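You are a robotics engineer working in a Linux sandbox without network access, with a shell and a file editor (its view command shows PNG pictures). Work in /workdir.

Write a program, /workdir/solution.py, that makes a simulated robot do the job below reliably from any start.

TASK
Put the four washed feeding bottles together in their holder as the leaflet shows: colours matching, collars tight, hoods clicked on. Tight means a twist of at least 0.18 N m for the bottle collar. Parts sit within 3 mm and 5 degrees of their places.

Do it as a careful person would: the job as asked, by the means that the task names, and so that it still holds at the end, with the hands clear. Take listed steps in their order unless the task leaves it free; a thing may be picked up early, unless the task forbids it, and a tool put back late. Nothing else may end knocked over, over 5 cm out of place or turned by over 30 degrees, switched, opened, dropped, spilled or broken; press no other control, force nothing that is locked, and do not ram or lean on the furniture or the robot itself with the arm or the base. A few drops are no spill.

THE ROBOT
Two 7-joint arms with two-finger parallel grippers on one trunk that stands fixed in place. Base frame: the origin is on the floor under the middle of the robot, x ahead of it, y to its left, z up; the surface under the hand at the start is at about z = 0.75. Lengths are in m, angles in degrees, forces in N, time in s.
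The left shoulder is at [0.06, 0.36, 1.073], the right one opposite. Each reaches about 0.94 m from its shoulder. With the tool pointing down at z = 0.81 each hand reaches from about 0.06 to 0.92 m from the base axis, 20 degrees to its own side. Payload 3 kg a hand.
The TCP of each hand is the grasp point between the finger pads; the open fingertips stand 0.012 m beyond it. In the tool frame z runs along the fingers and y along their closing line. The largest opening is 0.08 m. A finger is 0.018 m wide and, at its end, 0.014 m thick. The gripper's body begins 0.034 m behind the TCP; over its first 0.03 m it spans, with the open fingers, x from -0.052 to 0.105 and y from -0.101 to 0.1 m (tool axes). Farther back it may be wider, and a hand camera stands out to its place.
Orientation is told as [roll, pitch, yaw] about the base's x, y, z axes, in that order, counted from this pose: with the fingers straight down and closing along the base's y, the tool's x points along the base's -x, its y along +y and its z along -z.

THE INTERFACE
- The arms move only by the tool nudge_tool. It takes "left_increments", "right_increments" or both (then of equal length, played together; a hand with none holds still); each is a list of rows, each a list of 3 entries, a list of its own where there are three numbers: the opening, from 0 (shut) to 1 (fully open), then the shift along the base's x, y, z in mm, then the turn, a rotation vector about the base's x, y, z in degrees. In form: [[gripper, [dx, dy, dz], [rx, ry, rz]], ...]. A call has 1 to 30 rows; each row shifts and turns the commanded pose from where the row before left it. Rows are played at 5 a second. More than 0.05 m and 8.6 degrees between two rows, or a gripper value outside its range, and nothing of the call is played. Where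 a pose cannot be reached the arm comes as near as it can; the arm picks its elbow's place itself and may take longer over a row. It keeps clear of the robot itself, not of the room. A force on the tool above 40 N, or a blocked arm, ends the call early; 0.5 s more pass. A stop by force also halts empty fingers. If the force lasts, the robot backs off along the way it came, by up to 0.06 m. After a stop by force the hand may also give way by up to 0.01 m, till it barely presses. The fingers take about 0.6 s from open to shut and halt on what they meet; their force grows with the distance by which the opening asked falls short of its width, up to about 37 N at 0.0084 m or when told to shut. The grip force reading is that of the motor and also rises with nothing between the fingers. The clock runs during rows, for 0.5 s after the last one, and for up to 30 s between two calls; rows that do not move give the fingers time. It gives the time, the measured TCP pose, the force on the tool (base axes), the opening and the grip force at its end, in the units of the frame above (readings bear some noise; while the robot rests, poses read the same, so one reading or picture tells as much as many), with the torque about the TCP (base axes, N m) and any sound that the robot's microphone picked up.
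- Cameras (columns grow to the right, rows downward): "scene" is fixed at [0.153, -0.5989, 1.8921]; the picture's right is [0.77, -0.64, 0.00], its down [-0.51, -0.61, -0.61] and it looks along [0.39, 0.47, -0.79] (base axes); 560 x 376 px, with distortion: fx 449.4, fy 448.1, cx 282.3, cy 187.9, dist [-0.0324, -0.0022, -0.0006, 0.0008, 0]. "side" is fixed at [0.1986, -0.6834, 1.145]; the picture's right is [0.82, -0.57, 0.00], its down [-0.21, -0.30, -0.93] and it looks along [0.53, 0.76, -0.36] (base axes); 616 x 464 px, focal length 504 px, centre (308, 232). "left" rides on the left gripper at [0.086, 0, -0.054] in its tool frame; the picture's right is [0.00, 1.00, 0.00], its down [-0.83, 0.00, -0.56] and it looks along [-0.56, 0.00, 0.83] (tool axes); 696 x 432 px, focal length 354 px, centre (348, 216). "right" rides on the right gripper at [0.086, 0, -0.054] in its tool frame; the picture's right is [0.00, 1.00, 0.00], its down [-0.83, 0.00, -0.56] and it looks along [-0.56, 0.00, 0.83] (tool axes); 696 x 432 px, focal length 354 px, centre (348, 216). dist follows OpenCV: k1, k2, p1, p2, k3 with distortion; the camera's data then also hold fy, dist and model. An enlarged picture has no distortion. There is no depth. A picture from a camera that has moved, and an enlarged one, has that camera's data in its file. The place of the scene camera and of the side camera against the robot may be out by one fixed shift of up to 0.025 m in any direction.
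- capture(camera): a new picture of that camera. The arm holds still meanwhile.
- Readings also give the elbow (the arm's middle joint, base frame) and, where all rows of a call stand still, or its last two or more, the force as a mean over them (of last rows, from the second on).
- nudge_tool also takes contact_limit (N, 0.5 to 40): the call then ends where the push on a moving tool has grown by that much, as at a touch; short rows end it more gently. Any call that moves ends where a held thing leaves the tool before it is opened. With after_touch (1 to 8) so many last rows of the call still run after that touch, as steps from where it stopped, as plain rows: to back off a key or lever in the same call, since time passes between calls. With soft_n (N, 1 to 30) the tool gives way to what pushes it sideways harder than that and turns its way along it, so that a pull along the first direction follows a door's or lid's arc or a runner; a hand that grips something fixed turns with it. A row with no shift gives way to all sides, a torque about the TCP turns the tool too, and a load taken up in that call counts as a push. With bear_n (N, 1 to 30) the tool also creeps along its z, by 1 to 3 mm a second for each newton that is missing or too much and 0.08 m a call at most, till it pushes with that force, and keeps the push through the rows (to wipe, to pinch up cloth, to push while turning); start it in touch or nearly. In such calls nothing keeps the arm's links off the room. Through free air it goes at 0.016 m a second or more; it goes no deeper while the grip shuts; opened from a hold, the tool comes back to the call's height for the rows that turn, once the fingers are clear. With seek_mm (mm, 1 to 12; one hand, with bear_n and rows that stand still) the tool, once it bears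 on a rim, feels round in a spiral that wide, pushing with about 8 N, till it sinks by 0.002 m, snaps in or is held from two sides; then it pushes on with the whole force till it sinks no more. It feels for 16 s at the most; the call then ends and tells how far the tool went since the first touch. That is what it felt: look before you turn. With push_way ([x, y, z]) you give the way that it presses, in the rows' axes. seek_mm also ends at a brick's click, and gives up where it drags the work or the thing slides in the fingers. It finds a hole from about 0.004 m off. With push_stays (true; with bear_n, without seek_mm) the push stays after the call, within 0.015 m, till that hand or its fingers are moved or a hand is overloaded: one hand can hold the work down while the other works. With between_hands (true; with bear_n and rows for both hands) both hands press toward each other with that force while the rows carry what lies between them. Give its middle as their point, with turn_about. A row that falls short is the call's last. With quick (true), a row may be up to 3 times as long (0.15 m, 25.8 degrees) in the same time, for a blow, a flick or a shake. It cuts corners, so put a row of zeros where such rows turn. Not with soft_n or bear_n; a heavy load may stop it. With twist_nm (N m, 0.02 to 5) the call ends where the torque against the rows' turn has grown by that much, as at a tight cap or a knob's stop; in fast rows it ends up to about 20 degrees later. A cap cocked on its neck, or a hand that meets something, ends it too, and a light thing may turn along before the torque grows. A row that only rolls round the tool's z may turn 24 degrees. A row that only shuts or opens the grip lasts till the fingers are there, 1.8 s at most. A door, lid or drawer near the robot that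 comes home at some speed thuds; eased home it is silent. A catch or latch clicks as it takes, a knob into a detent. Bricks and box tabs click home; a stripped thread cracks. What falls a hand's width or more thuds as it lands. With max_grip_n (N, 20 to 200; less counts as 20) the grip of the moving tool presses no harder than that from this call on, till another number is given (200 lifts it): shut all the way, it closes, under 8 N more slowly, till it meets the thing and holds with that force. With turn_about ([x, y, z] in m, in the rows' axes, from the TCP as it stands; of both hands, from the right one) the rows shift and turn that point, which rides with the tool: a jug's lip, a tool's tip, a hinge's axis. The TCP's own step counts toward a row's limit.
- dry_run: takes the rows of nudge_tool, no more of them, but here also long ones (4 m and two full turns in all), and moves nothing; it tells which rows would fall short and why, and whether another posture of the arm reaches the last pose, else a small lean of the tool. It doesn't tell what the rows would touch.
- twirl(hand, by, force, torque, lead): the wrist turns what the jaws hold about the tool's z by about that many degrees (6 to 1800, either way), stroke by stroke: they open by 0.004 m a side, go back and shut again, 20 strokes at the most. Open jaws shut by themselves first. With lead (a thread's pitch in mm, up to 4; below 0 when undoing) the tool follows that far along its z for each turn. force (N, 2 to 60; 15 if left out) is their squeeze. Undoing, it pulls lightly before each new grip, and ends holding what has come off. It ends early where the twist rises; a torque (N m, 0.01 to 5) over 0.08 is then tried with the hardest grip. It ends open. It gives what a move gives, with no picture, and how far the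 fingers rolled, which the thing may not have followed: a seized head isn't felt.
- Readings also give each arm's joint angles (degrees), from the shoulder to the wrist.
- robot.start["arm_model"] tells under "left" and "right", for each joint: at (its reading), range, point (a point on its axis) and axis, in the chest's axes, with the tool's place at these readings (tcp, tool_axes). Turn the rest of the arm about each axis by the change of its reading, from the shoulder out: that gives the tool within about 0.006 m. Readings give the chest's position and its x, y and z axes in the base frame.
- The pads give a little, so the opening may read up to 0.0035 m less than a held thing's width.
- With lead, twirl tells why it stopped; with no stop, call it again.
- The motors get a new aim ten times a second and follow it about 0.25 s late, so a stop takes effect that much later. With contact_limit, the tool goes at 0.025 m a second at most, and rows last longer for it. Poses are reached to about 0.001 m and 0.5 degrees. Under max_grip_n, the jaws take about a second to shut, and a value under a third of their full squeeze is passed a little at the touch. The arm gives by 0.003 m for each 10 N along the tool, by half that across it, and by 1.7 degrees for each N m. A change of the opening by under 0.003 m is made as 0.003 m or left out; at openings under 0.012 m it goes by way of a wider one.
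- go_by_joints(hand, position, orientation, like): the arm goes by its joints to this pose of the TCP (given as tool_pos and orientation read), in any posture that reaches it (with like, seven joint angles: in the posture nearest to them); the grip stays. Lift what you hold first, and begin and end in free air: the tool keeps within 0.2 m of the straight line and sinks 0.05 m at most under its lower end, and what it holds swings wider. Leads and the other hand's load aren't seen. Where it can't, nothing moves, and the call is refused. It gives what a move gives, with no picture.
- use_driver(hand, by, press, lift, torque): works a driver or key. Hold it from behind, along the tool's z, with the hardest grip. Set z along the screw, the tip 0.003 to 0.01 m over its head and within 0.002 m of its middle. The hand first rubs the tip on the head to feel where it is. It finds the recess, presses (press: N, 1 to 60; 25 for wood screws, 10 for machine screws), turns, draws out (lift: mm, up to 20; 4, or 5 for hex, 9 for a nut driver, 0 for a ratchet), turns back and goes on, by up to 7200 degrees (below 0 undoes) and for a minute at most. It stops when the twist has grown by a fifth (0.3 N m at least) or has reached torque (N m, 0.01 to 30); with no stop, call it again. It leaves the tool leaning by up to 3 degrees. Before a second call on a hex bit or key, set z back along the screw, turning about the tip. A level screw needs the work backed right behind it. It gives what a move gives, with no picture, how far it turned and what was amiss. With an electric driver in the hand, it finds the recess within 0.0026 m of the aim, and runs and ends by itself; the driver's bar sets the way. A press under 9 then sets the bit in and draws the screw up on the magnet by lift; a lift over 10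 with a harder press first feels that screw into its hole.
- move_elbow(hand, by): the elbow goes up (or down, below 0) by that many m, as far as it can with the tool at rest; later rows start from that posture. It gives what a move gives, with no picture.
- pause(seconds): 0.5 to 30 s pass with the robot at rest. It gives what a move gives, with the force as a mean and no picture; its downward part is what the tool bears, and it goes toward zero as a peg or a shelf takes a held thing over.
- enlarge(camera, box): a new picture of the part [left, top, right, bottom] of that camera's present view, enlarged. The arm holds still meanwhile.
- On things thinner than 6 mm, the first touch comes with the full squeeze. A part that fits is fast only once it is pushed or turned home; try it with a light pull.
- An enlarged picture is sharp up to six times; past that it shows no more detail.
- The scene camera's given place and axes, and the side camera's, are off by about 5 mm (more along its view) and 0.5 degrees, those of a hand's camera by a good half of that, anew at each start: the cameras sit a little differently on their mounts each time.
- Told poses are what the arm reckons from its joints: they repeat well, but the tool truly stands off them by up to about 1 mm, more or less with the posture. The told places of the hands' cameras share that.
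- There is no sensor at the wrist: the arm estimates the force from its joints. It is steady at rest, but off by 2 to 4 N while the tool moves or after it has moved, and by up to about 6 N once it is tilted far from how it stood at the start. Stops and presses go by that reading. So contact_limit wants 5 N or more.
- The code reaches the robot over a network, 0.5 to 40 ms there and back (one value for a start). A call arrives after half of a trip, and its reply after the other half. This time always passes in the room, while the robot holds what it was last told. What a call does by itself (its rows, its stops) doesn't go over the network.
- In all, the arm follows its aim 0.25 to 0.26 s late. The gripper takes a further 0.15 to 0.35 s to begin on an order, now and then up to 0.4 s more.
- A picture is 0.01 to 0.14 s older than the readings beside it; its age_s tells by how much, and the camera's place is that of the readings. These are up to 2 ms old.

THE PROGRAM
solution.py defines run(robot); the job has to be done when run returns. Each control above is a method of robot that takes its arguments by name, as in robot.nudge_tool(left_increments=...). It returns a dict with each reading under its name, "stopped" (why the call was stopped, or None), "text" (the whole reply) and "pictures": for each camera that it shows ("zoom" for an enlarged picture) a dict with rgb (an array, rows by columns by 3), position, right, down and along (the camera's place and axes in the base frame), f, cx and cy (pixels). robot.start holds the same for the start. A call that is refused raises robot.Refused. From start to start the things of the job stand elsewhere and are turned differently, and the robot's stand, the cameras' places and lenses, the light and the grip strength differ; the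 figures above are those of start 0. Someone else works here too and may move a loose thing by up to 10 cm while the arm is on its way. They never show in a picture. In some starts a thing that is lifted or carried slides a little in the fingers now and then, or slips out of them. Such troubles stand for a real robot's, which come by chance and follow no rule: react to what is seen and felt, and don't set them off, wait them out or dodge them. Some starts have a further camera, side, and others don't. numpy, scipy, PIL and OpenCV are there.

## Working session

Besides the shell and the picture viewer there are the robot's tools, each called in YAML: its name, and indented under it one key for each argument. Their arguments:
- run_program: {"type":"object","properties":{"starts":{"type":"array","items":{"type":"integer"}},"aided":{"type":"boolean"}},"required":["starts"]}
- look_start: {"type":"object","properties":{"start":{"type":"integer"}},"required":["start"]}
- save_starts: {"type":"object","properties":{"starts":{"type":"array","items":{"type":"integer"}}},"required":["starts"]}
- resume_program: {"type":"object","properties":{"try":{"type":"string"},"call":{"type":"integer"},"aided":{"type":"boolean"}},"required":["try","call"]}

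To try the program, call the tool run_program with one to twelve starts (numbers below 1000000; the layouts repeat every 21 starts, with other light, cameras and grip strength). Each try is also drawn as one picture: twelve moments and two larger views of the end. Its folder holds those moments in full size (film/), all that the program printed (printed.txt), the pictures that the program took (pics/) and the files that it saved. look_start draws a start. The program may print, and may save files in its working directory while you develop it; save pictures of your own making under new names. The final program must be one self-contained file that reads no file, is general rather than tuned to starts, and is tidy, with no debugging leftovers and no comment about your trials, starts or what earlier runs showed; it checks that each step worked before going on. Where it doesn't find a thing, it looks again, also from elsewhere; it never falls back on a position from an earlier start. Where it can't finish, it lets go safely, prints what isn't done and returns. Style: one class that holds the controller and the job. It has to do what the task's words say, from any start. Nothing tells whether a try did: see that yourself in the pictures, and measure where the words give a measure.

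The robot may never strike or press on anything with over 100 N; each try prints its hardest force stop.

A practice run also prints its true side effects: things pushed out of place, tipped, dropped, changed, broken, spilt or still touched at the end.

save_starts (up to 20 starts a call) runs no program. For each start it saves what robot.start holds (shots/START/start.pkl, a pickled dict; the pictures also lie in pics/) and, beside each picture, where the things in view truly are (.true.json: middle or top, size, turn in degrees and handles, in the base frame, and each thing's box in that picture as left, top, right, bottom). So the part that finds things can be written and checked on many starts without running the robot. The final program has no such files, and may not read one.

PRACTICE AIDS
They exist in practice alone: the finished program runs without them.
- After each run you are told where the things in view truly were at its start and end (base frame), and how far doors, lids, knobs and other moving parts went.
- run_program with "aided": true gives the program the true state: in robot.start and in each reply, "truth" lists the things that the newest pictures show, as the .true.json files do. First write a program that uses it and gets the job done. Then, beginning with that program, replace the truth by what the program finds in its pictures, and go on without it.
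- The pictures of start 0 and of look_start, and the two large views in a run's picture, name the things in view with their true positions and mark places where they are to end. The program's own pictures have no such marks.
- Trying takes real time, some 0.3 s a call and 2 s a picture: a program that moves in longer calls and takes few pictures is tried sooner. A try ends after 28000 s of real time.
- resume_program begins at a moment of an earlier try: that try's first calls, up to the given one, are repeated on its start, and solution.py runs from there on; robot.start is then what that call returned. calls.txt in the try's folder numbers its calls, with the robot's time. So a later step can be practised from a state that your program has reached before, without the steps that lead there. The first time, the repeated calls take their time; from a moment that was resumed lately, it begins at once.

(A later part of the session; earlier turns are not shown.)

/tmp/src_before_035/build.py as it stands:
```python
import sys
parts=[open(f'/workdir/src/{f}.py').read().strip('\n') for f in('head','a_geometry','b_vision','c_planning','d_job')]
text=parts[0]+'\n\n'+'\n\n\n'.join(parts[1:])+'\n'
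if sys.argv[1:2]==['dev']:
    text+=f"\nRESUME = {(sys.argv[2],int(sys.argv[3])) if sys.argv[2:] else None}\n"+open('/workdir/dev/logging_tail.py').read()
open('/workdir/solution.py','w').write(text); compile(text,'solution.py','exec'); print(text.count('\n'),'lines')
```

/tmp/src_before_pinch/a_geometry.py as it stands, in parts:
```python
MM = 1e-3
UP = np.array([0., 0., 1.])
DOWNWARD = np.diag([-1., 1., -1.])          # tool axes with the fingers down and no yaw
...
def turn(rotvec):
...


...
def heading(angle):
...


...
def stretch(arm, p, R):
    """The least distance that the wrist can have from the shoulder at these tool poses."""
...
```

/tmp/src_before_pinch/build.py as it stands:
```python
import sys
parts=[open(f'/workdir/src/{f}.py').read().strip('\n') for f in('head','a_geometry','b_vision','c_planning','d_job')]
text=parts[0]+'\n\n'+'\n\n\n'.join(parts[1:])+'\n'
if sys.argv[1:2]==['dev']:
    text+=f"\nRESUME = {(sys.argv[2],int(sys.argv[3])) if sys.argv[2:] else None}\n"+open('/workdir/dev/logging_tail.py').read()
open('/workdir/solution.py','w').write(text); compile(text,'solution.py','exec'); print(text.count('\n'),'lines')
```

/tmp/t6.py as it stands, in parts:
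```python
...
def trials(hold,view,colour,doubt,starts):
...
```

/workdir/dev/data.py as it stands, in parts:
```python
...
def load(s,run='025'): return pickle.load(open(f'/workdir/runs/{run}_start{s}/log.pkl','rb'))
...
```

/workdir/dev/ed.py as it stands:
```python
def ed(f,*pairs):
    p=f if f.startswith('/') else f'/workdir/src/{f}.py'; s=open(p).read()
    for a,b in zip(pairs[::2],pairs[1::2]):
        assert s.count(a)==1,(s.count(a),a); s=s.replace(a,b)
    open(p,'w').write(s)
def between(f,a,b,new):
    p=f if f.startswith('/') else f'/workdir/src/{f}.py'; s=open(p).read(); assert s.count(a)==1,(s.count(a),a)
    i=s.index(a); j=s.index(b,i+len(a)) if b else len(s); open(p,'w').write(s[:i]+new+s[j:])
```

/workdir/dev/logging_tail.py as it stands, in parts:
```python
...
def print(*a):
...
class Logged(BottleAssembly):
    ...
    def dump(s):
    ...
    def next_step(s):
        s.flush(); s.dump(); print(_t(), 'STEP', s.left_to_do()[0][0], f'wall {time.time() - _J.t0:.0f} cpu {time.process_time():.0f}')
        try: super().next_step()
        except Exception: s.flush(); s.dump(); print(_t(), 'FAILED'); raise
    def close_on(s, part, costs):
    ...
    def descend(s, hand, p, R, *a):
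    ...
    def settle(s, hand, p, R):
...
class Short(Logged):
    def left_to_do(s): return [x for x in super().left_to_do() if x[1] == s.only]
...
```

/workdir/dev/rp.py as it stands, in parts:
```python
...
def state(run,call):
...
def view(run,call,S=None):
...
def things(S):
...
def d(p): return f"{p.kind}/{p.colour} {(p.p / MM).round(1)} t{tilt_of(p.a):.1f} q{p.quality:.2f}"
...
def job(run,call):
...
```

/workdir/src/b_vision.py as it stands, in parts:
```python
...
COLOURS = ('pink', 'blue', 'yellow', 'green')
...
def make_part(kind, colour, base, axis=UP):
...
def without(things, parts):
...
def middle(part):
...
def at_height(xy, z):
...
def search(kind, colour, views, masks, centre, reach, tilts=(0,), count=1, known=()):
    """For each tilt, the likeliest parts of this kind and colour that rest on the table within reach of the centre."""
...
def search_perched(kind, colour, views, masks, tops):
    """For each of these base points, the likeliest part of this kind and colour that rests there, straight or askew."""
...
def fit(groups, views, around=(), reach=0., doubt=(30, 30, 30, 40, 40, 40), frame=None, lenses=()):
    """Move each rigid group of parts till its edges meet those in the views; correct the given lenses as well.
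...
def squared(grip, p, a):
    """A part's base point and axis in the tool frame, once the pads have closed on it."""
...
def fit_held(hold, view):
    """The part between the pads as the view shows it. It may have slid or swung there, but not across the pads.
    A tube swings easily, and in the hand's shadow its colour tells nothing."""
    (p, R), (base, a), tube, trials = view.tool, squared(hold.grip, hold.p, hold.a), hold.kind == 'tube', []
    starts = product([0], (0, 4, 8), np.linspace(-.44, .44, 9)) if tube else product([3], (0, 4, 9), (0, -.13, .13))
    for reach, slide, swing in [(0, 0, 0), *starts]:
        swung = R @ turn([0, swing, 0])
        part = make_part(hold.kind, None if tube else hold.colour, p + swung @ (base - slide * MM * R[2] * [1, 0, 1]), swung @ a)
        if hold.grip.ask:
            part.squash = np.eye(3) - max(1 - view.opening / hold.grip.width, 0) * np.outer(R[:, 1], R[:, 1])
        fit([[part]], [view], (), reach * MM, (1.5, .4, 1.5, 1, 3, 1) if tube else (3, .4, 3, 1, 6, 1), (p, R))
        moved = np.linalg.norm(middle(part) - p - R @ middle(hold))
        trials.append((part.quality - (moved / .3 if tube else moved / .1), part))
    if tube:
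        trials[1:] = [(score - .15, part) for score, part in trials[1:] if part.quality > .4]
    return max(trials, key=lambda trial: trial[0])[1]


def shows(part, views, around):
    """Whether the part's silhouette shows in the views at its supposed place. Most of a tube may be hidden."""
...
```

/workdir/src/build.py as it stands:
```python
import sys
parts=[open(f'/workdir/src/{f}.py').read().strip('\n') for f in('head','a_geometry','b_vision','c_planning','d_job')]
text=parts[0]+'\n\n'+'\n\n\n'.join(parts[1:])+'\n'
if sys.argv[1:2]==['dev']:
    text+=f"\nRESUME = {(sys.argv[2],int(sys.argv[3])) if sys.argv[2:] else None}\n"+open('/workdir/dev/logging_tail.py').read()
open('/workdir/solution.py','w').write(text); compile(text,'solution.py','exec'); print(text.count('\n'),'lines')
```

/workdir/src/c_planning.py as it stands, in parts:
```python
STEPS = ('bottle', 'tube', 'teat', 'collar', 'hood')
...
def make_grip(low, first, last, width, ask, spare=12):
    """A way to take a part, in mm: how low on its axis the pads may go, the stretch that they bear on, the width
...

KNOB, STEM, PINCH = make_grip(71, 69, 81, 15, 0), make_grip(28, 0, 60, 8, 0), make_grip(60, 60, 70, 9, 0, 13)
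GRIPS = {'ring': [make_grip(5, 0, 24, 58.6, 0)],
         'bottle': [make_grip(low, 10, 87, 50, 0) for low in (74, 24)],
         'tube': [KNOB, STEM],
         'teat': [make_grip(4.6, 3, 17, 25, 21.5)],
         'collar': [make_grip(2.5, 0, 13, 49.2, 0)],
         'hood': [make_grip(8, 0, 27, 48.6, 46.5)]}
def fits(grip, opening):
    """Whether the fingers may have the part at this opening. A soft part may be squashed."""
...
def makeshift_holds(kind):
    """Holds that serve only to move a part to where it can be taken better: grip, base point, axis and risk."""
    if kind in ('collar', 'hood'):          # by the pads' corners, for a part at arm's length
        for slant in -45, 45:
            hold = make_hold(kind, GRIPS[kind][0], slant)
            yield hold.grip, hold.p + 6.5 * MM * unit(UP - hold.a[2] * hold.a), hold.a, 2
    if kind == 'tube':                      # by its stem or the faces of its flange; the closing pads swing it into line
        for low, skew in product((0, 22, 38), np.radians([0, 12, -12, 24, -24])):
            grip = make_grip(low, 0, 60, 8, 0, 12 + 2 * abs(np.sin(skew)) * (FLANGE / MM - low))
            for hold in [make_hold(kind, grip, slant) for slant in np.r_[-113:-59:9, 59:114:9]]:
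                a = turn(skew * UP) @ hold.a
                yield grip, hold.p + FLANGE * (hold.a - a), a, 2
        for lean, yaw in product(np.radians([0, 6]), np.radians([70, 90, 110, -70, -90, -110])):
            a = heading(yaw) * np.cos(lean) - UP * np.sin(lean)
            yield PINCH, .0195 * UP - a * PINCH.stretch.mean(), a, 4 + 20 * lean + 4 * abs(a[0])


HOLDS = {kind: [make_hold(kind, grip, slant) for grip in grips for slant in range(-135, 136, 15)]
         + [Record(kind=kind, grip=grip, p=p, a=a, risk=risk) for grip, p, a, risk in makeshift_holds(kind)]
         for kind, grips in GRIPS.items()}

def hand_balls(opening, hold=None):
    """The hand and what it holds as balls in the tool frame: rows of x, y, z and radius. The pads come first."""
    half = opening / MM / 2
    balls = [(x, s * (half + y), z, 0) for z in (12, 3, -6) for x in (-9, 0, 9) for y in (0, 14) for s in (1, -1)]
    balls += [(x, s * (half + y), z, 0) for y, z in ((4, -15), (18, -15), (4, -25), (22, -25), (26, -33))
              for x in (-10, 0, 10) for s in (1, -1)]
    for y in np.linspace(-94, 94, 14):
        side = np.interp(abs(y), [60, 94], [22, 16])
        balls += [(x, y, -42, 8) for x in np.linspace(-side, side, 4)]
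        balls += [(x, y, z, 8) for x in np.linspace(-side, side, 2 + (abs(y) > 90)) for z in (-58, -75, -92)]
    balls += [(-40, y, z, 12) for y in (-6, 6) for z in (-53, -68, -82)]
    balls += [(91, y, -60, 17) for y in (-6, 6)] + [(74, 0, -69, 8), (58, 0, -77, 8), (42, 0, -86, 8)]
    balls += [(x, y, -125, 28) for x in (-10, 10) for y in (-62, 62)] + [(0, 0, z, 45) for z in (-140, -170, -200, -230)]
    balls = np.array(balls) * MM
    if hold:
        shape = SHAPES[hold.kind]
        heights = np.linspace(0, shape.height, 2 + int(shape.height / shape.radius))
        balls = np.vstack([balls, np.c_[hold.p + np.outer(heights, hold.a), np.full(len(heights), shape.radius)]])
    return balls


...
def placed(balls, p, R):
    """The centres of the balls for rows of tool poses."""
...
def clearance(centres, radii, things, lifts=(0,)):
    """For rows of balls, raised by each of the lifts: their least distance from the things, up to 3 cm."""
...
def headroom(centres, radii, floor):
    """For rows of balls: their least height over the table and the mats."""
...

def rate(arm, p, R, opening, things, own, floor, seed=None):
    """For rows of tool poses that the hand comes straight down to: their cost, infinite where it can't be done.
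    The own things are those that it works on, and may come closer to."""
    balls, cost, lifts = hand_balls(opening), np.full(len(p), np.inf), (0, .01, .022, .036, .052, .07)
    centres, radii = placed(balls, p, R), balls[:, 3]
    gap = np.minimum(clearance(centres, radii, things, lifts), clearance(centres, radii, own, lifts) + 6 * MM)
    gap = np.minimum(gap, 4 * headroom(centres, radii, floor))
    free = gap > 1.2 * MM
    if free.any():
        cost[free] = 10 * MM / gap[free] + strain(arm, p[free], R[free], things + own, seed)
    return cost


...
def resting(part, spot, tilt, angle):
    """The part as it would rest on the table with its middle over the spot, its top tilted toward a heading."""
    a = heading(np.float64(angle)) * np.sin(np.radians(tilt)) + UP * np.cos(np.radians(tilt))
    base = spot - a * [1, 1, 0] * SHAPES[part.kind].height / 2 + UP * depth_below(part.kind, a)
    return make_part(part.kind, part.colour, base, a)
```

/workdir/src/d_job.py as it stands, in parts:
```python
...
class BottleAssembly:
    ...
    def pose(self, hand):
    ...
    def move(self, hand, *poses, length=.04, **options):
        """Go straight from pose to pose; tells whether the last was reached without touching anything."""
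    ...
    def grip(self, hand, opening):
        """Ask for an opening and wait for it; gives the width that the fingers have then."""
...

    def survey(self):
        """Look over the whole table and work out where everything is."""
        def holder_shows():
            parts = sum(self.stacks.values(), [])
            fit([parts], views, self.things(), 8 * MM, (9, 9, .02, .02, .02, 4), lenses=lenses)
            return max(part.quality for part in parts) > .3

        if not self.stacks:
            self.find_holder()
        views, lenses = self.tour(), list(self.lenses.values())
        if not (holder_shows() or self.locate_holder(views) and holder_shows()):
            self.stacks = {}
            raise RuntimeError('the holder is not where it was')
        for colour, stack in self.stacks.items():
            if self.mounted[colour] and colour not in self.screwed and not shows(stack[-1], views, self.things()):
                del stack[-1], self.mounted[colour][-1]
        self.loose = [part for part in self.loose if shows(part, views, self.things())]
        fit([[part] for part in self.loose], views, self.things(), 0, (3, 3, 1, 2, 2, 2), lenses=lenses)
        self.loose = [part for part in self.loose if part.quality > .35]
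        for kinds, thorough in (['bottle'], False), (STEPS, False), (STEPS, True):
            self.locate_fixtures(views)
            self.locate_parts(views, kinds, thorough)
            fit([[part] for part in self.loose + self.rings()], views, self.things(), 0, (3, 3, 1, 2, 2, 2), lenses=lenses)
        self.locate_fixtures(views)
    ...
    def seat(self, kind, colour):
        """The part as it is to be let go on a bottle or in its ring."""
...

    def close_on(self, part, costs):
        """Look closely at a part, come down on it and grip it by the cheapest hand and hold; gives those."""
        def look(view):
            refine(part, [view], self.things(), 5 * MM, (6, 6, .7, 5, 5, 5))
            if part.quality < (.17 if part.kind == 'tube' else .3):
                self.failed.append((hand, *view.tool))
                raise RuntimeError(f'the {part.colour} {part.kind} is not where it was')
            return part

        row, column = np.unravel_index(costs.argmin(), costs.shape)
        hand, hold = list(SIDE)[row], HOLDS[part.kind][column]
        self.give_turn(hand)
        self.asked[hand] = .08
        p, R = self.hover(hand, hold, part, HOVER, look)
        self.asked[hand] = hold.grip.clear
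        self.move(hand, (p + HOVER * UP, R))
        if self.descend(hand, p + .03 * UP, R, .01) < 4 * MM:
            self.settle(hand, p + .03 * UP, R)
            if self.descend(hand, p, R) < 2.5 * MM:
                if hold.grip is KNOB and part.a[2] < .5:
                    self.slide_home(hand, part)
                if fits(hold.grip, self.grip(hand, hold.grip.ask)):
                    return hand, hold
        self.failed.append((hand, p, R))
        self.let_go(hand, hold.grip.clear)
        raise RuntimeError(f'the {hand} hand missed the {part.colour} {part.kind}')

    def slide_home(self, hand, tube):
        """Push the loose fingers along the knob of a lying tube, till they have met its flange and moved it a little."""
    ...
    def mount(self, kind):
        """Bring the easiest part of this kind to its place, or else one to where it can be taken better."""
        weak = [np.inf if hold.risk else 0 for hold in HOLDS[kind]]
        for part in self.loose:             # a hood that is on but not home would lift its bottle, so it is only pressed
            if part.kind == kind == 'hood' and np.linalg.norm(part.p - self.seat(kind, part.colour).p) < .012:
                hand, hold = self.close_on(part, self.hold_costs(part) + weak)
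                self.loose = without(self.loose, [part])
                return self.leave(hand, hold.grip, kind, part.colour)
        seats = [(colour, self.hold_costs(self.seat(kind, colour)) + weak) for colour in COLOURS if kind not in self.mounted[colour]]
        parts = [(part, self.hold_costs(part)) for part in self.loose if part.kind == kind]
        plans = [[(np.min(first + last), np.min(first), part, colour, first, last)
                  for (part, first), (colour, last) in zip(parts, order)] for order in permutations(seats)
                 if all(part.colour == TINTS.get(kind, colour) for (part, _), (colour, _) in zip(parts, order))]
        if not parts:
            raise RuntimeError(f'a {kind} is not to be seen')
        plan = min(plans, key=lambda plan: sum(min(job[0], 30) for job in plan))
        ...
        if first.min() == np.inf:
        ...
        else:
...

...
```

```bash
cd /workdir && cat > dev/_t.py <<'EOF'
import glob,re,numpy as np
from collections import defaultdict
D=defaultdict(list)
for f in sorted(glob.glob('/workdir/runs/0[34]*/log.txt')):
    if int(f.split('/')[-2][:3])<34: continue
    for blk in open(f).read().split('STEP '):
        m=re.search(r'take (\w+) (\w+)/\w+ \[.*?\] t(\d+) .*slant (-?\d+)',blk)
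        if not m or m.group(2) in('tube','ring'): continue
        held=re.findall(r'held d\[(.*?)\] da\[(.*?)\] q([\d.]+) w([\d.]+) f([\d.]+)\s+ERR \[(.*?)\] tilt (\d+)',blk)
        if len(held)<2 or int(m.group(3))>6: continue
        v=lambda s:np.array(s.split(),float)
        da=sum(v(h[1])[1] for h in held[:-1]); dd=sum(v(h[0]) for h in held)
        D[m.group(2),int(m.group(4))].append((round(da,1),int(held[0][6]),int(held[-1][6]),round(float(np.linalg.norm(dd)),1),round(float(np.linalg.norm(v(held[-1][5])[:2])),1)))
for k in sorted(D):
    A=np.array(D[k]); print(k,len(A),'da mean %.1f sd %.1f | true tilt after lift %.1f max %d | at seat %.1f max %d | err %.1f max %.1f'%(A[:,0].mean(),A[:,0].std(),A[:,1].mean(),A[:,1].max(),A[:,2].mean(),A[:,2].max(),A[:,4].mean(),A[:,4].max()), [tuple(a) for a in D[k] if a[1]>2 or a[3]>4])
EOF
./py dev/_t.py | sed 's/np.float64//g' | cut -c1-330; sed -n 361,480p src/b_vision.py
```

```text
('bottle', -30) 2 da mean -0.3 sd 0.1 | true tilt after lift 0.0 max 0 | at seat 1.0 max 1 | err 0.8 max 0.9 []
('bottle', -15) 10 da mean -0.3 sd 0.2 | true tilt after lift 0.5 max 1 | at seat 0.4 max 1 | err 1.6 max 2.3 []
('bottle', 0) 101 da mean -0.3 sd 0.5 | true tilt after lift 0.5 max 2 | at seat 0.4 max 6 | err 1.4 max 3.6 []
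('bottle', 15) 11 da mean -0.1 sd 0.1 | true tilt after lift 0.6 max 1 | at seat 0.0 max 0 | err 1.4 max 2.0 []
('bottle', 30) 1 da mean -0.1 sd 0.0 | true tilt after lift 1.0 max 1 | at seat 0.0 max 0 | err 2.7 max 2.7 []
('collar', -15) 10 da mean -0.4 sd 0.2 | true tilt after lift 0.2 max 1 | at seat 0.1 max 1 | err 0.7 max 1.7 []
('collar', 0) 35 da mean -0.2 sd 0.5 | true tilt after lift 0.2 max 1 | at seat 0.3 max 1 | err 0.7 max 1.6 [((-0.6), 0, 1, 5.9, 1.2)]
('collar', 30) 3 da mean 0.2 sd 0.2 | true tilt after lift 0.0 max 0 | at seat 0.3 max 1 | err 0.5 max 0.6 []
('collar', 45) 2 da mean 0.6 sd 1.1 | true tilt after lift 0.5 max 1 | at seat 1.5 max 2 | err 0.8 max 0.9 []
('hood', -30) 5 da mean -0.3 sd 0.5 | true tilt after lift 0.0 max 0 | at seat 0.2 max 1 | err 0.8 max 1.9 []
('hood', -15) 3 da mean -0.2 sd 0.3 | true tilt after lift 0.0 max 0 | at seat 0.7 max 1 | err 0.7 max 1.0 []
('hood', 0) 9 da mean -0.6 sd 0.2 | true tilt after lift 0.0 max 0 | at seat 1.1 max 2 | err 0.6 max 1.0 []
('hood', 15) 2 da mean -0.4 sd 0.1 | true tilt after lift 0.0 max 0 | at seat 0.5 max 1 | err 0.6 max 0.9 []
('hood', 30) 2 da mean 0.7 sd 0.4 | true tilt after lift 0.0 max 0 | at seat 1.0 max 1 | err 0.6 max 0.7 []
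('hood', 45) 1 da mean -1.7 sd 0.0 | true tilt after lift 0.0 max 0 | at seat 3.0 max 3 | err 1.3 max 1.3 []
('teat', -15) 20 da mean 1.8 sd 1.5 | true tilt after lift 0.5 max 2 | at seat 1.9 max 4 | err 1.4 max 3.0 []
('teat', 0) 72 da mean 1.9 sd 1.4 | true tilt after lift 0.2 max 2 | at seat 1.8 max 6 | err 0.9 max 4.1 [((2.5), 1, 2, 6.8, 0.6)]
('teat', 15) 9 da mean 1.7 sd 2.2 | true tilt after lift 0.3 max 1 | at seat 1.8 max 6 | err 0.8 max 1.8 []
('teat', 30) 3 da mean -3.7 sd 2.1 | true tilt after lift 0.7 max 1 | at seat 3.3 max 6 | err 0.5 max 0.8 []
    profile = sum(sample(view.lab, line + k * aside, cv2.INTER_LINEAR) for k in (-1, 0, 1)) / 3
    slope = np.linalg.norm(profile[:, 2:] - profile[:, :-2], axis=2) / 2
    before, peak, after = slope[:, :-2], slope[:, 1:-1], slope[:, 2:]
    place = s[2:-2] + np.clip(.5 * (before - after) / np.minimum(before - 2 * peak + after, -1e-6), -1, 1)
    sure = ((peak >= before) & (peak > after)) * peak ** 2 / (peak ** 2 + 2.)
    if colour:
        strength = sample(colour_map(view, colour), line, cv2.INTER_LINEAR)[..., 0]
        sure *= np.where(silhouette[:, None] & (strength[:, 4:] > strength[:, :-4] + 2), .3, 1)
    best = np.argmax(sure * peak ** .3 * np.exp(-.5 * (place / spread) ** 2), 1)[:, None]
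    return np.take_along_axis(place, best, 1)[:, 0], np.take_along_axis(sure, best, 1)[:, 0]


def best_shift(view, colour, pixels, normals, reach, inset):
    """The shift of a silhouette in the picture, within reach (pixels), at which it best meets its colour."""
    shifts = grid((0, 0), reach, max(1., inset / 2)).reshape(-1, 1, 2)
    inner, outer = (sample(colour_map(view, colour), pixels + shifts + k * inset * normals) for k in (-1, 1))
    scores = np.mean(inner[..., 1] * np.clip((inner[..., 0] - outer[..., 0]) / 12, 0, 1), 1)
    scores *= 1 - .1 * np.sum(shifts[:, 0] ** 2, 1) / reach ** 2
    near = np.linalg.norm(shifts[:, 0] - shifts[scores.argmax(), 0], axis=1) < 2 * inset
    weights = near * np.maximum(scores - .9 * scores.max(), 0) + 1e-9
    return weights @ shifts[:, 0] / weights.sum(), scores.max()


def measure(view, colour, points, outward, tangents, silhouette, spread, reach=0.):
    """Edge equations of model points in a view: the way that each would move its edge, the offset (m) and a weight."""
    pixels = project(view, points)
    scale = view.f / ((points - view.eye) @ view.axes[2])
    normals = unit(project(view, points + tangents * 1e-4) - pixels)[:, ::-1] * [1, -1]
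    normals *= np.sign(np.sum((project(view, points + outward * 1e-4) - pixels) * normals, 1))[:, None]
    ways = normals @ view.axes[:2] - np.outer(np.sum(normals * (pixels - view.centre), 1) / view.f, view.axes[2])
    if reach:
        edge = slice(None, None, 1 + silhouette.sum() // 80)
        shift, score = best_shift(view, colour, pixels[silhouette][edge], normals[silhouette][edge],
                                  reach * scale.mean(), 1.6 * MM * scale.mean())
        return ways, normals @ shift / scale, np.full(len(points), score ** 3)
    width = max(spread * scale.mean(), .8)
    offsets, sure = edge_offsets(view, colour, pixels, normals, silhouette, width)
    return ways, offsets / scale, sure / (1 + (offsets / width) ** 2) ** 2


def pad_edges(view):
    """Edges of the black finger pads, which mark the tool frame in the picture."""
    rows = [[(point * MM + [0, view.opening / 2, 0]) * mirror, np.multiply(outward, mirror), unit(np.subtract(b, a)) * mirror]
            for a, b, outward in PAD_EDGES for point in np.linspace(a, b, 12) for mirror in ([1, 1, 1], [1, -1, 1])]
    points, outward, tangents = np.swapaxes(rows, 0, 1) @ view.tool[1].T
    return view.tool[0] + points, outward, tangents, np.zeros(len(points), bool)


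def visible_edges(part, view, others):
    """The part's edges that neither the fingers nor other things hide, or None if too few show."""
    far, size = np.linalg.norm(view.eye - middle(part)), SHAPES[part.kind].radius + SHAPES[part.kind].height
    if np.any(np.abs(project(view, middle(part)) - view.centre) > view.centre + view.f * size / far):
        return None
    edges = outline(part, view.eye, max(MM, far / 150))
    keep = sample(view.clear, project(view, edges[0])) > 0
    keep &= ~hidden(edges[0], view.eye, without(others, [part]))
    return [column[keep] for column in edges] if edges[3][keep].sum() >= 10 else None


def shift_parts(parts, shift, twist, pivot):
    for part in parts:
        part.p, part.a = pivot + shift + turn(twist) @ (part.p - pivot), turn(twist) @ part.a


def fit(groups, views, around=(), reach=0., doubt=(30, 30, 30, 40, 40, 40), frame=None, lenses=()):
    """Move each rigid group of parts till its edges meet those in the views; correct the given lenses as well.

    reach is how far off the groups may be at first. doubt tells the errors to expect in their place (mm) and
    turn (degrees), in the base axes about their middles, or else in the frame, which is a place and its axes.
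    """
    count, parts = len(groups), sum(groups, [])
    pivots = [frame[0] if frame else np.mean([middle(part) for part in group], 0) for group in groups]
    firm = np.kron(np.eye(2), frame[1] if frame else np.eye(3)) / np.r_[np.multiply(doubt[:3], MM), np.radians(doubt[3:])]
    stiffness = block_diag(*[firm @ firm.T] * count, *[np.diag([.005 ** -2] * 3 + [.005 ** -2] * 3)] * len(lenses))
    moved = np.concatenate([np.zeros(6 * count)] + [np.r_[lens.shift, lens.twist] for lens in lenses])
    for stage in [[(reach, 2.5), (.6 * reach, 2.5)]] * bool(reach) + [[(0, 1.5), (0, 1)], [(0, .7), (0, .5), (0, .35), (0, .35)]]:
        sightings = [(view, i, part, visible_edges(part, view, [*parts, *around]))
                     for view in views for i in range(count) for part in groups[i]]
        sightings += [(view, None, None, pad_edges(view)) for view in views if lenses]
        sightings = [sighting for sighting in sightings if sighting[3]]
        for coarse, spread in stage:
            H, g, support = stiffness.copy(), -stiffness @ moved, {id(part): np.zeros(2) for part in parts}
            for view, i, part, edges in sightings:
                ways, offsets, weights = measure(view, part and part.colour, *edges, spread * MM, coarse * bool(part))
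                J = np.zeros((len(ways), len(moved) // 6, 6))
                if part:
                    J[:, i] = np.c_[ways, np.cross(edges[0] - pivots[i], ways)]
                    support[id(part)] += np.sum(weights * (.5 + .5 * edges[3])), np.sum(.5 + .5 * edges[3])
                for k in [k for k, lens in enumerate(lenses) if lens is view.lens]:
                    J[:, count + k] = -np.c_[ways @ view.axes.T, np.cross(edges[0] - view.eye, ways) @ view.axes.T]
                J, weights = J.reshape(len(ways), -1), weights / np.sum((edges[0] - view.eye) ** 2 * 1e-4, 1)
                H += J.T @ (J * weights[:, None])
                g += J.T @ (weights * offsets)
            step = np.linalg.solve(H, g).reshape(-1, 2, 3)
            moved += step.ravel()
            for view, i, part, edges in sightings:
                if part:
                    edges[0] = pivots[i] + step[i, 0] + (edges[0] - pivots[i]) @ turn(step[i, 1]).T
            for i in range(count):
                shift_parts(groups[i], *step[i], pivots[i])
                pivots[i] = pivots[i] + step[i, 0]
            for lens, (shift, twist) in zip(lenses, moved.reshape(-1, 2, 3)[count:].copy()):
                lens.shift, lens.twist = shift, twist
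            for view in views:
                aim(view)
    for part in parts:
        part.quality = support[id(part)][0] / (support[id(part)][1] + 5)


def refine(part, views, around, reach, doubt):
    """Fit one part, starting from several tilts as well as from its own pose."""
    half, others = SHAPES[part.kind].height / 2, without(around, [part])
    axes = [part.a, part.a, *unit(part.a + np.vstack([across(part.a), -across(part.a)]) * min(.33, .006 / half))]
    trials = [make_part(part.kind, part.colour, middle(part) - a * half, a) for a in axes + [UP] * int(part.a[2] > .8)]
    for trial in trials:
        fit([[trial]], views, others, reach * (trial is not trials[0]), doubt)
    best = max(trials, key=lambda trial: trial.quality + .05 * (trial.a[2] > .9995) + .02 * (trial is trials[0]))
    part.p, part.a, part.quality = best.p, best.a, best.quality
```

```bash
cd /workdir && cat > dev/teatset.py <<'EOF'
from rp import *
import re
S=[]
for f in sorted(glob.glob('/workdir/runs/0[34]*/log.txt')):
    run=f.split('/')[-2]
    if int(run[:3])<37: continue
    for blk in open(f).read().split('STEP '):
        m=re.search(r'take (\w+) teat/\w+ \[.*?\] t(\d+) .*slant (-?\d+)',blk)
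        if not m or int(m.group(2))>3: continue
        seen=re.search(r'\[(\d+) t\d+\]\s+seen teat/amber \[(.*?)\]',blk)
        held=re.findall(r'\[(\d+) t\d+\]\s+held d\[(.*?)\] da\[(.*?)\] q([\d.]+) w([\d.]+) f([\d.]+)\s+ERR \[(.*?)\] tilt (\d+)',blk)
        if len(held)<2: continue
        tr={int(l.split()[0]):l for l in open(f'/workdir/runs/{run}/trace.txt')}
        if int(seen.group(1)) not in tr: continue
        A=re.findall(r'\[(.*?)\]',tr[int(seen.group(1))]); p=np.array(eval(A[0])); R=Rotation.from_euler('xyz',eval(A[1]),degrees=True).as_matrix()@DOWNWARD
        base,a=squared(GRIPS['teat'][0],(np.array(seen.group(2).split(),float)*MM-p)@R,UP@R)
        st=state(run,int(seen.group(1)))
        try: V=[view(run,int(h[0]),st) for h in held[:2]]
        except Exception as e: print(run,e); continue
        S.append((run,int(seen.group(1)),int(m.group(3)),base,a,V,held))
pickle.dump(S[:60],open('/tmp/teats.pkl','wb')); print(len(S))
EOF
./py dev/teatset.py
cat > dev/_t.py <<'EOF'
from rp import *
S=pickle.load(open('/tmp/teats.pkl','rb'))
def fh(hold,view,doubt,swings):
    (p, R), (base, a), trials = view.tool, squared(hold.grip, hold.p, hold.a), []
    for reach, slide, swing in [(0, 0, 0), *product([3], (0, 4, 9), swings)]:
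        swung = R @ turn([0, swing, 0])
        part = make_part(hold.kind, hold.colour, p + swung @ (base - slide * MM * R[2] * [1, 0, 1]), swung @ a)
        part.squash = np.eye(3) - max(1 - view.opening / hold.grip.width, 0) * np.outer(R[:, 1], R[:, 1])
        fit([[part]], [view], (), reach * MM, doubt, (p, R))
        moved = np.linalg.norm(middle(part) - p - R @ middle(hold))
        trials.append((part.quality - moved / .1, part))
    return max(trials, key=lambda trial: trial[0])[1]
for name,doubt,sw in [('old',(3,.4,3,1,6,1),(0,-.13,.13)),('fixed',(3,.4,3,.2,.2,.2),(0,)),('fixed1',(1,.4,1,.2,.2,.2),(0,))]:
    out=[]
    for run,call,slant,base,a,V,held in S:
        h=Record(kind='teat',colour='amber',grip=GRIPS['teat'][0],p=base,a=a)
        part=fh(h,V[0],doubt,sw); p,R=V[0].tool
        out.append([slant,*((part.p-p)@R-base)/MM,np.degrees(np.cross(a,part.a@R))[1],part.quality])
    out=np.array(out)
    for sl in (-15,0,15): o=out[out[:,0]==sl]; print(name,sl,len(o),o[:,1:].mean(0).round(2),o[:,1:].std(0).round(2),np.abs(o[:,1:]).max(0).round(1))
EOF
./py dev/_t.py
```

```text
58
old -15 12 [ 0.8  -0.12 -0.19  1.43  0.71] [0.79 0.27 0.76 0.8  0.05] [2.7 0.8 1.7 2.8 0.8]
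old 0 40 [ 0.23 -0.05  0.21  1.21  0.69] [0.87 0.36 0.61 1.31 0.11] [2.6 1.4 1.6 5.5 0.9]
old 15 4 [ 0.59  0.26 -0.01  2.07  0.65] [0.43 0.26 0.54 2.16 0.1 ] [1.  0.7 0.8 5.7 0.8]
fixed -15 12 [ 0.26 -0.1  -0.11  0.01  0.65] [0.49 0.24 0.69 0.01 0.05] [1.4 0.7 1.3 0.  0.7]
fixed 0 40 [-0.11 -0.04  0.21  0.    0.66] [0.52 0.35 0.55 0.   0.11] [1.4 1.2 1.3 0.  0.9]
fixed 15 4 [ 0.32  0.23 -0.21  0.    0.61] [0.33 0.19 0.29 0.   0.13] [0.7 0.6 0.7 0.  0.8]
fixed1 -15 12 [ 0.14 -0.09 -0.    0.01  0.63] [0.23 0.25 0.35 0.01 0.06] [0.4 0.7 0.8 0.  0.7]
fixed1 0 40 [-0.01 -0.04  0.1   0.    0.64] [0.29 0.34 0.29 0.   0.1 ] [0.8 1.2 0.8 0.  0.8]
fixed1 15 4 [ 0.14  0.23 -0.05  0.    0.6 ] [0.18 0.19 0.19 0.   0.12] [0.3 0.6 0.3 0.  0.7]
```

```bash
cd /workdir && cat > dev/_t.py <<'EOF'
exec(open('/workdir/dev/ed.py').read())
ed('b_vision',
'''    A tube swings easily, and in the hand's shadow its colour tells nothing."""
''','''    A tube swings easily, and in the hand's shadow its colour tells nothing. A teat does not swing."""
''',
'''    starts = product([0], (0, 4, 8), np.linspace(-.44, .44, 9)) if tube else product([3], (0, 4, 9), (0, -.13, .13))
    for reach, slide, swing in [(0, 0, 0), *starts]:
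''','''    starts, doubt = {'tube': (product([0], (0, 4, 8), np.linspace(-.44, .44, 9)), (1.5, .4, 1.5, 1, 3, 1)),
                     'teat': (product([3], (0, 4, 9), [0]), (2, .4, 2, .2, .2, .2))
                     }.get(hold.kind, (product([3], (0, 4, 9), (0, -.13, .13)), (3, .4, 3, 1, 6, 1)))
    for reach, slide, swing in [(0, 0, 0), *starts]:
''',
'''reach * MM, (1.5, .4, 1.5, 1, 3, 1) if tube else (3, .4, 3, 1, 6, 1), (p, R))''','''reach * MM, doubt, (p, R))''')
ed('c_planning',
'''KNOB, STEM, PINCH = make_grip(71, 69, 81, 15, 0), make_grip(28, 0, 60, 8, 0), make_grip(60, 60, 70, 9, 0, 13)''',
'''KNOB, STEM = make_grip(71, 69, 81, 15, 0), make_grip(28, 0, 60, 8, 0)''',
'''        for lean, yaw in product(np.radians([0, 6]), np.radians([70, 90, 110, -70, -90, -110])):
            a = heading(yaw) * np.cos(lean) - UP * np.sin(lean)
            yield PINCH, .0195 * UP - a * PINCH.stretch.mean(), a, 4 + 20 * lean + 4 * abs(a[0])
''','''        for skew in np.radians([0, 20, -20]):
            grip = make_grip(60, 60, 70, 9, 0, 9 + 12 * abs(skew))
            for lean, side in product(np.radians([0, 6]), (1, -1)):
                a = heading(side * np.pi / 2 + skew) * np.cos(lean) - UP * np.sin(lean)
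                yield grip, .0195 * UP - a * grip.stretch.mean(), a, 4 + 20 * lean + 4 * abs(skew)
''',
'''def hand_balls(opening, hold=None):''',
'''def seating_costs(kind):
    """For each hold: what it adds to the cost of putting the part in its place. Slanted pads may cock a teat."""
    return [np.inf if hold.risk else 4 * (kind == 'teat' and hold.a[2] > -.99) for hold in HOLDS[kind]]


def hand_balls(opening, hold=None):''',
'''def rate(arm, p, R, opening, things, own, floor, seed=None):
    """For rows of tool poses that the hand comes straight down to: their cost, infinite where it can't be done.
    The own things are those that it works on, and may come closer to."""
    balls, cost, lifts = hand_balls(opening), np.full(len(p), np.inf), (0, .01, .022, .036, .052, .07)
    centres, radii = placed(balls, p, R), balls[:, 3]
    gap = np.minimum(clearance(centres, radii, things, lifts), clearance(centres, radii, own, lifts) + 6 * MM)
    gap = np.minimum(gap, 4 * headroom(centres, radii, floor))
    free = gap > 1.2 * MM
''','''def leeway(p, R, opening, things, own, floor, lifts=(0, .01, .022, .036, .052, .07)):
    """For rows of tool poses: the room that the hand has on its way straight down to them.
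    The own things are those that it works on, and may come closer to."""
    balls = hand_balls(opening)
    centres, radii = placed(balls, p, R), balls[:, 3]
    return np.min([clearance(centres, radii, things, lifts), clearance(centres, radii, own, lifts) + 6 * MM,
                   4 * headroom(centres, radii, floor)], 0)


def rate(arm, p, R, opening, things, own, floor, seed=None):
    """For rows of tool poses that the hand comes straight down to: their cost, infinite where it can't be done."""
    gap, cost = leeway(p, R, opening, things, own, floor), np.full(len(p), np.inf)
    free = gap > 1.2 * MM
''')
ed('d_job',
'''        weak = [np.inf if hold.risk else 0 for hold in HOLDS[kind]]
''','''        weak = seating_costs(kind)
''',
'''        if self.descend(hand, p + .03 * UP, R, .01) < 4 * MM:
            self.settle(hand, p + .03 * UP, R)
            if self.descend(hand, p, R) < 2.5 * MM:
                if hold.grip is KNOB and part.a[2] < .5:
                    self.slide_home(hand, part)
                if fits(hold.grip, self.grip(hand, hold.grip.ask)):
                    return hand, hold
''','''        if self.reach_down(hand, p, R, part):
            if hold.grip is KNOB and part.a[2] < .5:
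                self.slide_home(hand, part)
            if fits(hold.grip, self.grip(hand, hold.grip.ask)):
                return hand, hold
''',
'''    def close_on(self, part, costs):''',
'''    def reach_down(self, hand, p, R, part):
        """Go down to a grip on the part; tells whether the hand got there.
        Where it lands on something, it edges toward where it has more room."""
        steps = 2 * MM * heading(np.radians(np.arange(0, 360, 20)))
        for _ in range(3):
            if self.descend(hand, p + .03 * UP, R, .01) < 4 * MM:
                self.settle(hand, p + .03 * UP, R)
                if self.descend(hand, p, R) < 2.5 * MM:
                    return True
            room = leeway(self.pose(hand)[0] + steps, np.tile(R, (len(steps), 1, 1)), self.asked[hand],
                          without(self.things(), [part]), [part], self.floor, (-4 * MM, 0))
            p = p + steps[room.argmax()]
            self.move(hand, (at_height(p[:2], self.pose(hand)[0][2] + 6 * MM), R))
        return False

    def close_on(self, part, costs):''',
'''            if self.mounted[colour] and colour not in self.screwed and not shows(stack[-1], views, self.things()):
''','''            if self.mounted[colour] and colour not in self.screwed and self.is_gone(colour, views):
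''',
'''    def survey(self):''',
'''    def is_gone(self, colour, views):
        """Whether the last part that was mounted in this place neither shows nor is covered by the next."""
        cover = self.seat(STEPS[len(self.mounted[colour])], colour)
        found, = search_perched(cover.kind, cover.colour, views, [view.clear for view in views], [cover.p])
        return found.score < .45 and not shows(self.stacks[colour][-1], views, self.things())

    def survey(self):''')
EOF
./py dev/_t.py; python3 src/build.py dev; cat > dev/_t.py <<'EOF'
from rp import *
for run,c0,c1 in [('040_start342',402,437),('040_start356',509,545),('040_start336',747,790),('040_start345',403,439),('040_start341',489,530)]:
    j=job(run,c0); V=pickle.load(open(f'/workdir/runs/{run}/views.pkl','rb')); S=state(run,c1+8)
    calls=[c for c in V if c0<c<=c1+8]; print(run,calls)
    views=[view(run,c,S) for c in calls if V[c][1][0][2]>1.0][:10]
    for colour in COLOURS:
        cover=j.seat(STEPS[len(j.mounted[colour])],colour)
        f,=search_perched(cover.kind,cover.colour,views,[v.clear for v in views],[cover.p])
        print('  ',colour,j.mounted[colour],cover.kind,'score %.2f'%f.score,d(f),'shows',shows(j.stacks[colour][-1],views,j.things()))
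EOF
./py dev/_t.py
```

```text
2057 lines
040_start342 [407, 410, 413, 416, 419, 425, 428, 431, 434, 437, 443]
   pink ['bottle', 'tube', 'teat'] collar score 0.47 collar/pink [550.6  73.8 854. ] t44.2 q0.00 shows True
   blue ['bottle', 'tube', 'teat'] collar score 0.51 collar/blue [578.2   8.4 840. ] t30.9 q0.00 shows True
   yellow ['bottle', 'tube'] teat score 0.89 teat/amber [606.3 -69.4 882.9] t24.8 q0.00 shows False
   green ['bottle', 'tube'] teat score 0.18 teat/amber [ 643.3 -134.8  894.5] t25.8 q0.00 shows True
040_start356 [515, 518, 521, 524, 527, 533, 536, 539, 542, 545, 551]
   pink ['bottle', 'tube', 'teat'] collar score 0.51 collar/pink [733.4 216.6 837.8] t0.9 q0.00 shows True
   blue ['bottle', 'tube'] teat score 0.25 teat/amber [717.8 103.4 891. ] t35.7 q0.00 shows True
   yellow ['bottle', 'tube'] teat score 0.83 teat/amber [746.3  59.4 883. ] t24.3 q0.00 shows False
   green ['bottle', 'tube', 'teat'] collar score 0.45 collar/green [752.6 -16.8 846.5] t10.5 q0.00 shows True
040_start336 [754, 766, 769, 772, 775, 778, 784, 787, 790, 793, 796]
   pink ['bottle', 'tube', 'teat', 'collar'] hood score 0.36 hood/pink [666.1 240.9 869.9] t2.3 q0.00 shows True
   blue ['bottle', 'tube', 'teat'] collar score 0.53 collar/blue [670.  162.7 840.1] t19.7 q0.00 shows True
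   yellow ['bottle', 'tube', 'teat', 'collar'] hood score 0.54 hood/yellow [670.5  85.4 871.2] t6.9 q0.00 shows True
   green ['bottle', 'tube', 'teat', 'collar'] hood score 0.43 hood/green [674.2   9.4 869.6] t6.7 q0.00 shows True
040_start345 [409, 412, 415, 418, 421, 427, 430, 433, 436, 439, 446]
   pink ['bottle', 'tube'] teat score 0.03 teat/amber [719.4 123.7 903.6] t77.1 q0.00 shows True
   blue ['bottle', 'tube'] teat score 0.15 teat/amber [731.5 -12.2 893.9] t24.4 q0.00 shows True
   yellow ['bottle'] tube score 0.24 tube/white [754.2 -73.4 811.2] t22.4 q0.00 shows True
   green ['bottle'] tube score 0.56 tube/white [ 736.5 -155.8  808.5] t8.1 q0.00 shows True
040_start341 [496, 499, 502, 505, 508, 514, 517, 520, 523, 526, 531]
   pink ['bottle', 'tube'] teat score 0.06 teat/amber [583.3 193.  902. ] t56.8 q0.00 shows True
   blue ['bottle', 'tube'] teat score 0.23 teat/amber [618.7  93.3 897.4] t21.8 q0.00 shows True
   yellow ['bottle', 'tube'] teat score 0.19 teat/amber [594.5  15.6 889.2] t21.1 q0.00 shows True
   green ['bottle', 'tube'] teat score 0.12 teat/amber [627.8 -22.9 887.8] t34.4 q0.00 shows True
```

```bash
cd /workdir && sed -i 's/return found.score < .45 and not shows/return found.score < .62 and not shows/' src/d_job.py && cat > dev/_t.py <<'EOF'
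exec(open('/workdir/dev/ed.py').read())
ed('/workdir/dev/logging_tail.py',
'''        try: super().next_step()
''','''        if os.path.exists('/workdir/dev/STOP_AT') and s.left_to_do()[0][0] in open('/workdir/dev/STOP_AT').read(): raise KeyboardInterrupt
        try: super().next_step()
''')
EOF
./py dev/_t.py; echo collar > dev/STOP_AT; touch dev/RESURVEY; python3 src/build.py dev 040_start342 402; cat src/build.py; ls runs/040_start342/state_04*
```

```text
2058 lines
import sys
parts=[open(f'/workdir/src/{f}.py').read().strip('\n') for f in('head','a_geometry','b_vision','c_planning','d_job')]
text=parts[0]+'\n\n'+'\n\n\n'.join(parts[1:])+'\n'
if sys.argv[1:2]==['dev']:
    text+=f"\nRESUME = {(sys.argv[2],int(sys.argv[3])) if sys.argv[2:] else None}\n"+open('/workdir/dev/logging_tail.py').read()
open('/workdir/solution.py','w').write(text); compile(text,'solution.py','exec'); print(text.count('\n'),'lines')
runs/040_start342/state_0402.pkl
runs/040_start342/state_0437.pkl
runs/040_start342/state_0473.pkl
```

resume_program:
  try: "040_start342"
  call: 402
  aided: true

```text
start 342: the program ran to its end; ended at 860 s after 93 calls; force stops 0; side effects: none; picture: runs/041_start342/film.png
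truly, at the start (base frame, m): bottle holder middle [0.582, -0.021, 0.767], turned -70.0 degrees; feeding bottle middle [0.526, 0.368, 0.814], turned 54.0 degrees; vent tube middle [0.451, 0.218, 0.77], turned -136.0 degrees; rubber teat middle [0.415, -0.238, 0.777], turned -90.0 degrees; feeding bottle middle [0.421, 0.321, 0.814], turned -93.0 degrees; vent tube middle [0.55, 0.257, 0.77], turned 97.0 degrees; rubber teat middle [0.534, -0.474, 0.769], turned 115.0 degrees; feeding bottle middle [0.684, 0.382, 0.814], turned -40.0 degrees; vent tube middle [0.544, 0.181, 0.768], turned 179.0 degrees; rubber teat middle [0.415, -0.397, 0.777], turned -85.0 degrees; feeding bottle middle [0.495, 0.293, 0.814], turned -90.0 degrees; vent tube middle [0.706, 0.258, 0.791], turned -64.0 degrees; rubber teat middle [0.687, -0.244, 0.777], turned -1.0 degrees; bottle collar middle [0.676, -0.463, 0.764], turned -93.0 degrees; bottle hood middle [0.655, -0.398, 0.781], turned -90.0 degrees; bottle collar middle [0.709, -0.323, 0.765], turned 24.0 degrees
truly, at the end (base frame, m): bottle holder middle [0.59, -0.032, 0.767], turned -70.0 degrees; feeding bottle middle [0.55, 0.078, 0.816], turned 53.0 degrees; vent tube middle [0.55, 0.078, 0.847], turned -96.0 degrees; rubber teat middle [0.63, -0.142, 0.894], turned -89.0 degrees; feeding bottle middle [0.578, 0.005, 0.816], turned -108.0 degrees; vent tube middle [0.604, -0.068, 0.847], turned 108.0 degrees; rubber teat middle [0.577, 0.005, 0.894], turned 159.0 degrees; feeding bottle middle [0.604, -0.068, 0.816], turned -40.0 degrees; vent tube middle [0.63, -0.142, 0.847], turned -166.0 degrees; rubber teat middle [0.605, -0.068, 0.894], turned -84.0 degrees; feeding bottle middle [0.63, -0.142, 0.816], turned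 -151.0 degrees; vent tube middle [0.577, 0.005, 0.847], turned -63.0 degrees; rubber teat middle [0.55, 0.078, 0.894], turned -7.0 degrees; bottle collar middle [0.676, -0.463, 0.764], turned -93.0 degrees; bottle hood middle [0.655, -0.398, 0.781], turned -90.0 degrees; bottle collar middle [0.709, -0.323, 0.765], turned 24.0 degrees
[495 t860] Traceback (most recent call last):
  File "solution.py", line 2056, in run
    try: job.run()
         ~~~~~~~^^
  File
```

```bash
cd /workdir; cut -c1-230 runs/041_start342/log.txt | head -50
```

```text
[421 t746]    posture left [-27.1, -52.1, 15.7, 149.0, 12.1, 82.2, -18.8] [-5.7, -50.0, -0.1, 149.5, -0.2, 80.4, -5.5]
[437 t762] SURVEY [ 0.5911 -0.0323  0.76  ] 4 blocks; wanted [] cpu 25 [array([-0.8,  0.3,  2.3]), array([ 1.4, -1.7, -0.3])]
   weak: []
[437 t762] STEP teat wall 1050 cpu 26
[437 t762]  take right teat/amber [605.4 -69.1 883.4] t24 q0.63 slant 0 w0.025
[448 t802]    down [ 0.8  0.1 -0.8] F [-0.9, 0.8, -1.6] tilt 24
[449 t804]    seen teat/amber [605.2 -68.5 883.3] t24 q0.59 moved [-0.3  0.4 -0.1]  ERR [-0.2 -0.7  0.5] tilt 24 tool [-7.1, 22.9, 148.4] w 0.0245 14.7
[452 t806]    held d[ 0.3 -0.1 -0.2] da[0. 0. 0.] q0.65 w0.0245 f14.9  ERR [ 0.4 -0.6  1.2] tilt 24
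[457 t810]    held d[0.3 0.2 0.1] da[0. 0. 0.] q0.65 w0.0245 f15.5  ERR [ 1.1 -0.7  1.5] tilt 0
[457 t810]    stack green [ 630.2 -142.3  760. ] d[-0.2  0.3  0. ] off-ring [-0.9 -0.1] q [0.67, 0.44, 0.48]  ERR [ 0.2 -0.4 -0. ] tilt 0
[460 t814]    down [-0.2 -0.   0.7] F [-0.5, 1.5, -1.9] tilt 0
[462 t818]    down [ 0.7 -0.2  0. ] F [-0.8, 0.4, -1.9] tilt 0
[467 t823]    stack green [ 630.1 -142.1  760. ] d[-0.2  0.2  0. ] off-ring [-1.1  0. ] q [0.64, 0.49, 0.09]  ERR [ 0.1 -0.1 -0. ] tilt 0
[467 t823]    seated teat/amber [ 630.8 -142.1  874.9] t0 q0.58 off [ 0.7  0.  -0.1]  ERR [ 0.8 -0.1 -0.3] tilt 0
[467 t823] STEP teat wall 1134 cpu 31
[467 t823]  take right teat/amber [ 415.  -396.9  758.1] t0 q0.74 slant 0 w0.025
[476 t838]    down [-0.5  0.3 -1. ] F [-0.5, 2.3, -1.2] tilt 0
[477 t839]    seen teat/amber [ 415.7 -397.1  758.3] t0 q0.63 moved [ 0.5 -0.2  0.2]  ERR [ 0.6 -1.   0. ] tilt 1 tool [0.4, 0.3, 165.3] w 0.022 3.2
[480 t841]    held d[ 0.7 -0.1 -0.9] da[0. 0. 0.] q0.76 w0.0219 f2.8  ERR [ 1.  -0.6  1.6] tilt 1
[485 t847]    held d[-0.1 -0.2  0.1] da[-0.  0. -0.] q0.78 w0.0219 f2.9  ERR [0.7 0.3 1.2] tilt 0
[485 t847]    stack yellow [604.4 -68.1 760. ] d[-0.2  0.2  0. ] off-ring [-0.1  0.4] q [0.61, 0.5, 0.41]  ERR [ 0.4 -0.1  0. ] tilt 0
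[488 t852]    down [0.2 0.1 0.8] F [-2.0, 2.4, -0.2] tilt 0
[490 t855]    down [ 0.1 -0.   0.6] F [-0.5, 2.3, -0.8] tilt 0
[495 t860]    stack yellow [604.5 -68.2 760. ] d[ 0.  -0.1 -0. ] off-ring [-0.2  0.5] q [0.55, 0.62, 0.12]  ERR [ 0.5 -0.2  0. ] tilt 0
[495 t860]    seated teat/amber [605.  -67.7 874.9] t0 q0.59 off [ 0.5  0.5 -0.1]  ERR [-0.1  0.3 -0.4] tilt 0
[495 t860] STEP collar wall 1202 cpu 36
Traceback (most recent call last):
  File "solution.py", line 2056, in run
    try: job.run()
         ~~~~~~~^^
  File "solution.py", line 1879, in run
    self.next_step()
    ~~~~~~~~~~~~~~^^
  File "solution.py", line 1970, in next_step
    if os.path.exists('/workdir/dev/STOP_AT') and s.left_to_do()[0][0] in open('/workdir/dev/STOP_AT').read(): raise KeyboardInterrupt
                                                                                                               ^^^^^^^^^^^^^^^^^^^^^^^
KeyboardInterrupt

[495 t860] END wall 1202 cpu 36
```

```bash
cd /workdir && rm dev/RESURVEY; python3 src/build.py dev; cat dev/hard3.py; (nohup ./py dev/hard3.py > /tmp/hard3.txt 2>&1 &)
```

```text
2058 lines
from hard import *
seed=int(sys.argv[1]); n,out=pickle.load(open(f'/tmp/hard{seed}.pkl','rb')); res=[]
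grip=make_grip(0,60,69,9,0,0); GRIPS['tube'].append(grip)
def H(lean,skew,depth):
    hs=[]
    for s in 1,-1:
        a=turn(np.radians(skew)*UP)@np.array([0,s*np.cos(np.radians(lean)),-np.sin(np.radians(lean))])
        hs.append(Record(kind='tube',grip=grip,a=a,p=UP*(.012+depth)-a*.0645))
    return hs
V=[(0,0,.0085),(6,0,.0098),(12,0,.011),(0,20,.0085),(0,-20,.0085),(12,20,.011),(12,-20,.011)]
for L,t in out:
    j=scene(L); j.loose=[p for p in j.loose if p.kind!='tube']; r=[]
    for bott in 1,0:
        if not bott:
            for c in COLOURS: j.stacks[c]=j.stacks[c][:1]
        things=j.things()
        r.append([min(j.options(h,H(*v),t,things)[2].min() for h in SIDE) for v in V]+[anyhold(j,t,things) if not bott else np.inf])
    res.append((L,t,np.array(r)))
pickle.dump(res,open(f'/tmp/res{seed}.pkl','wb'))
```

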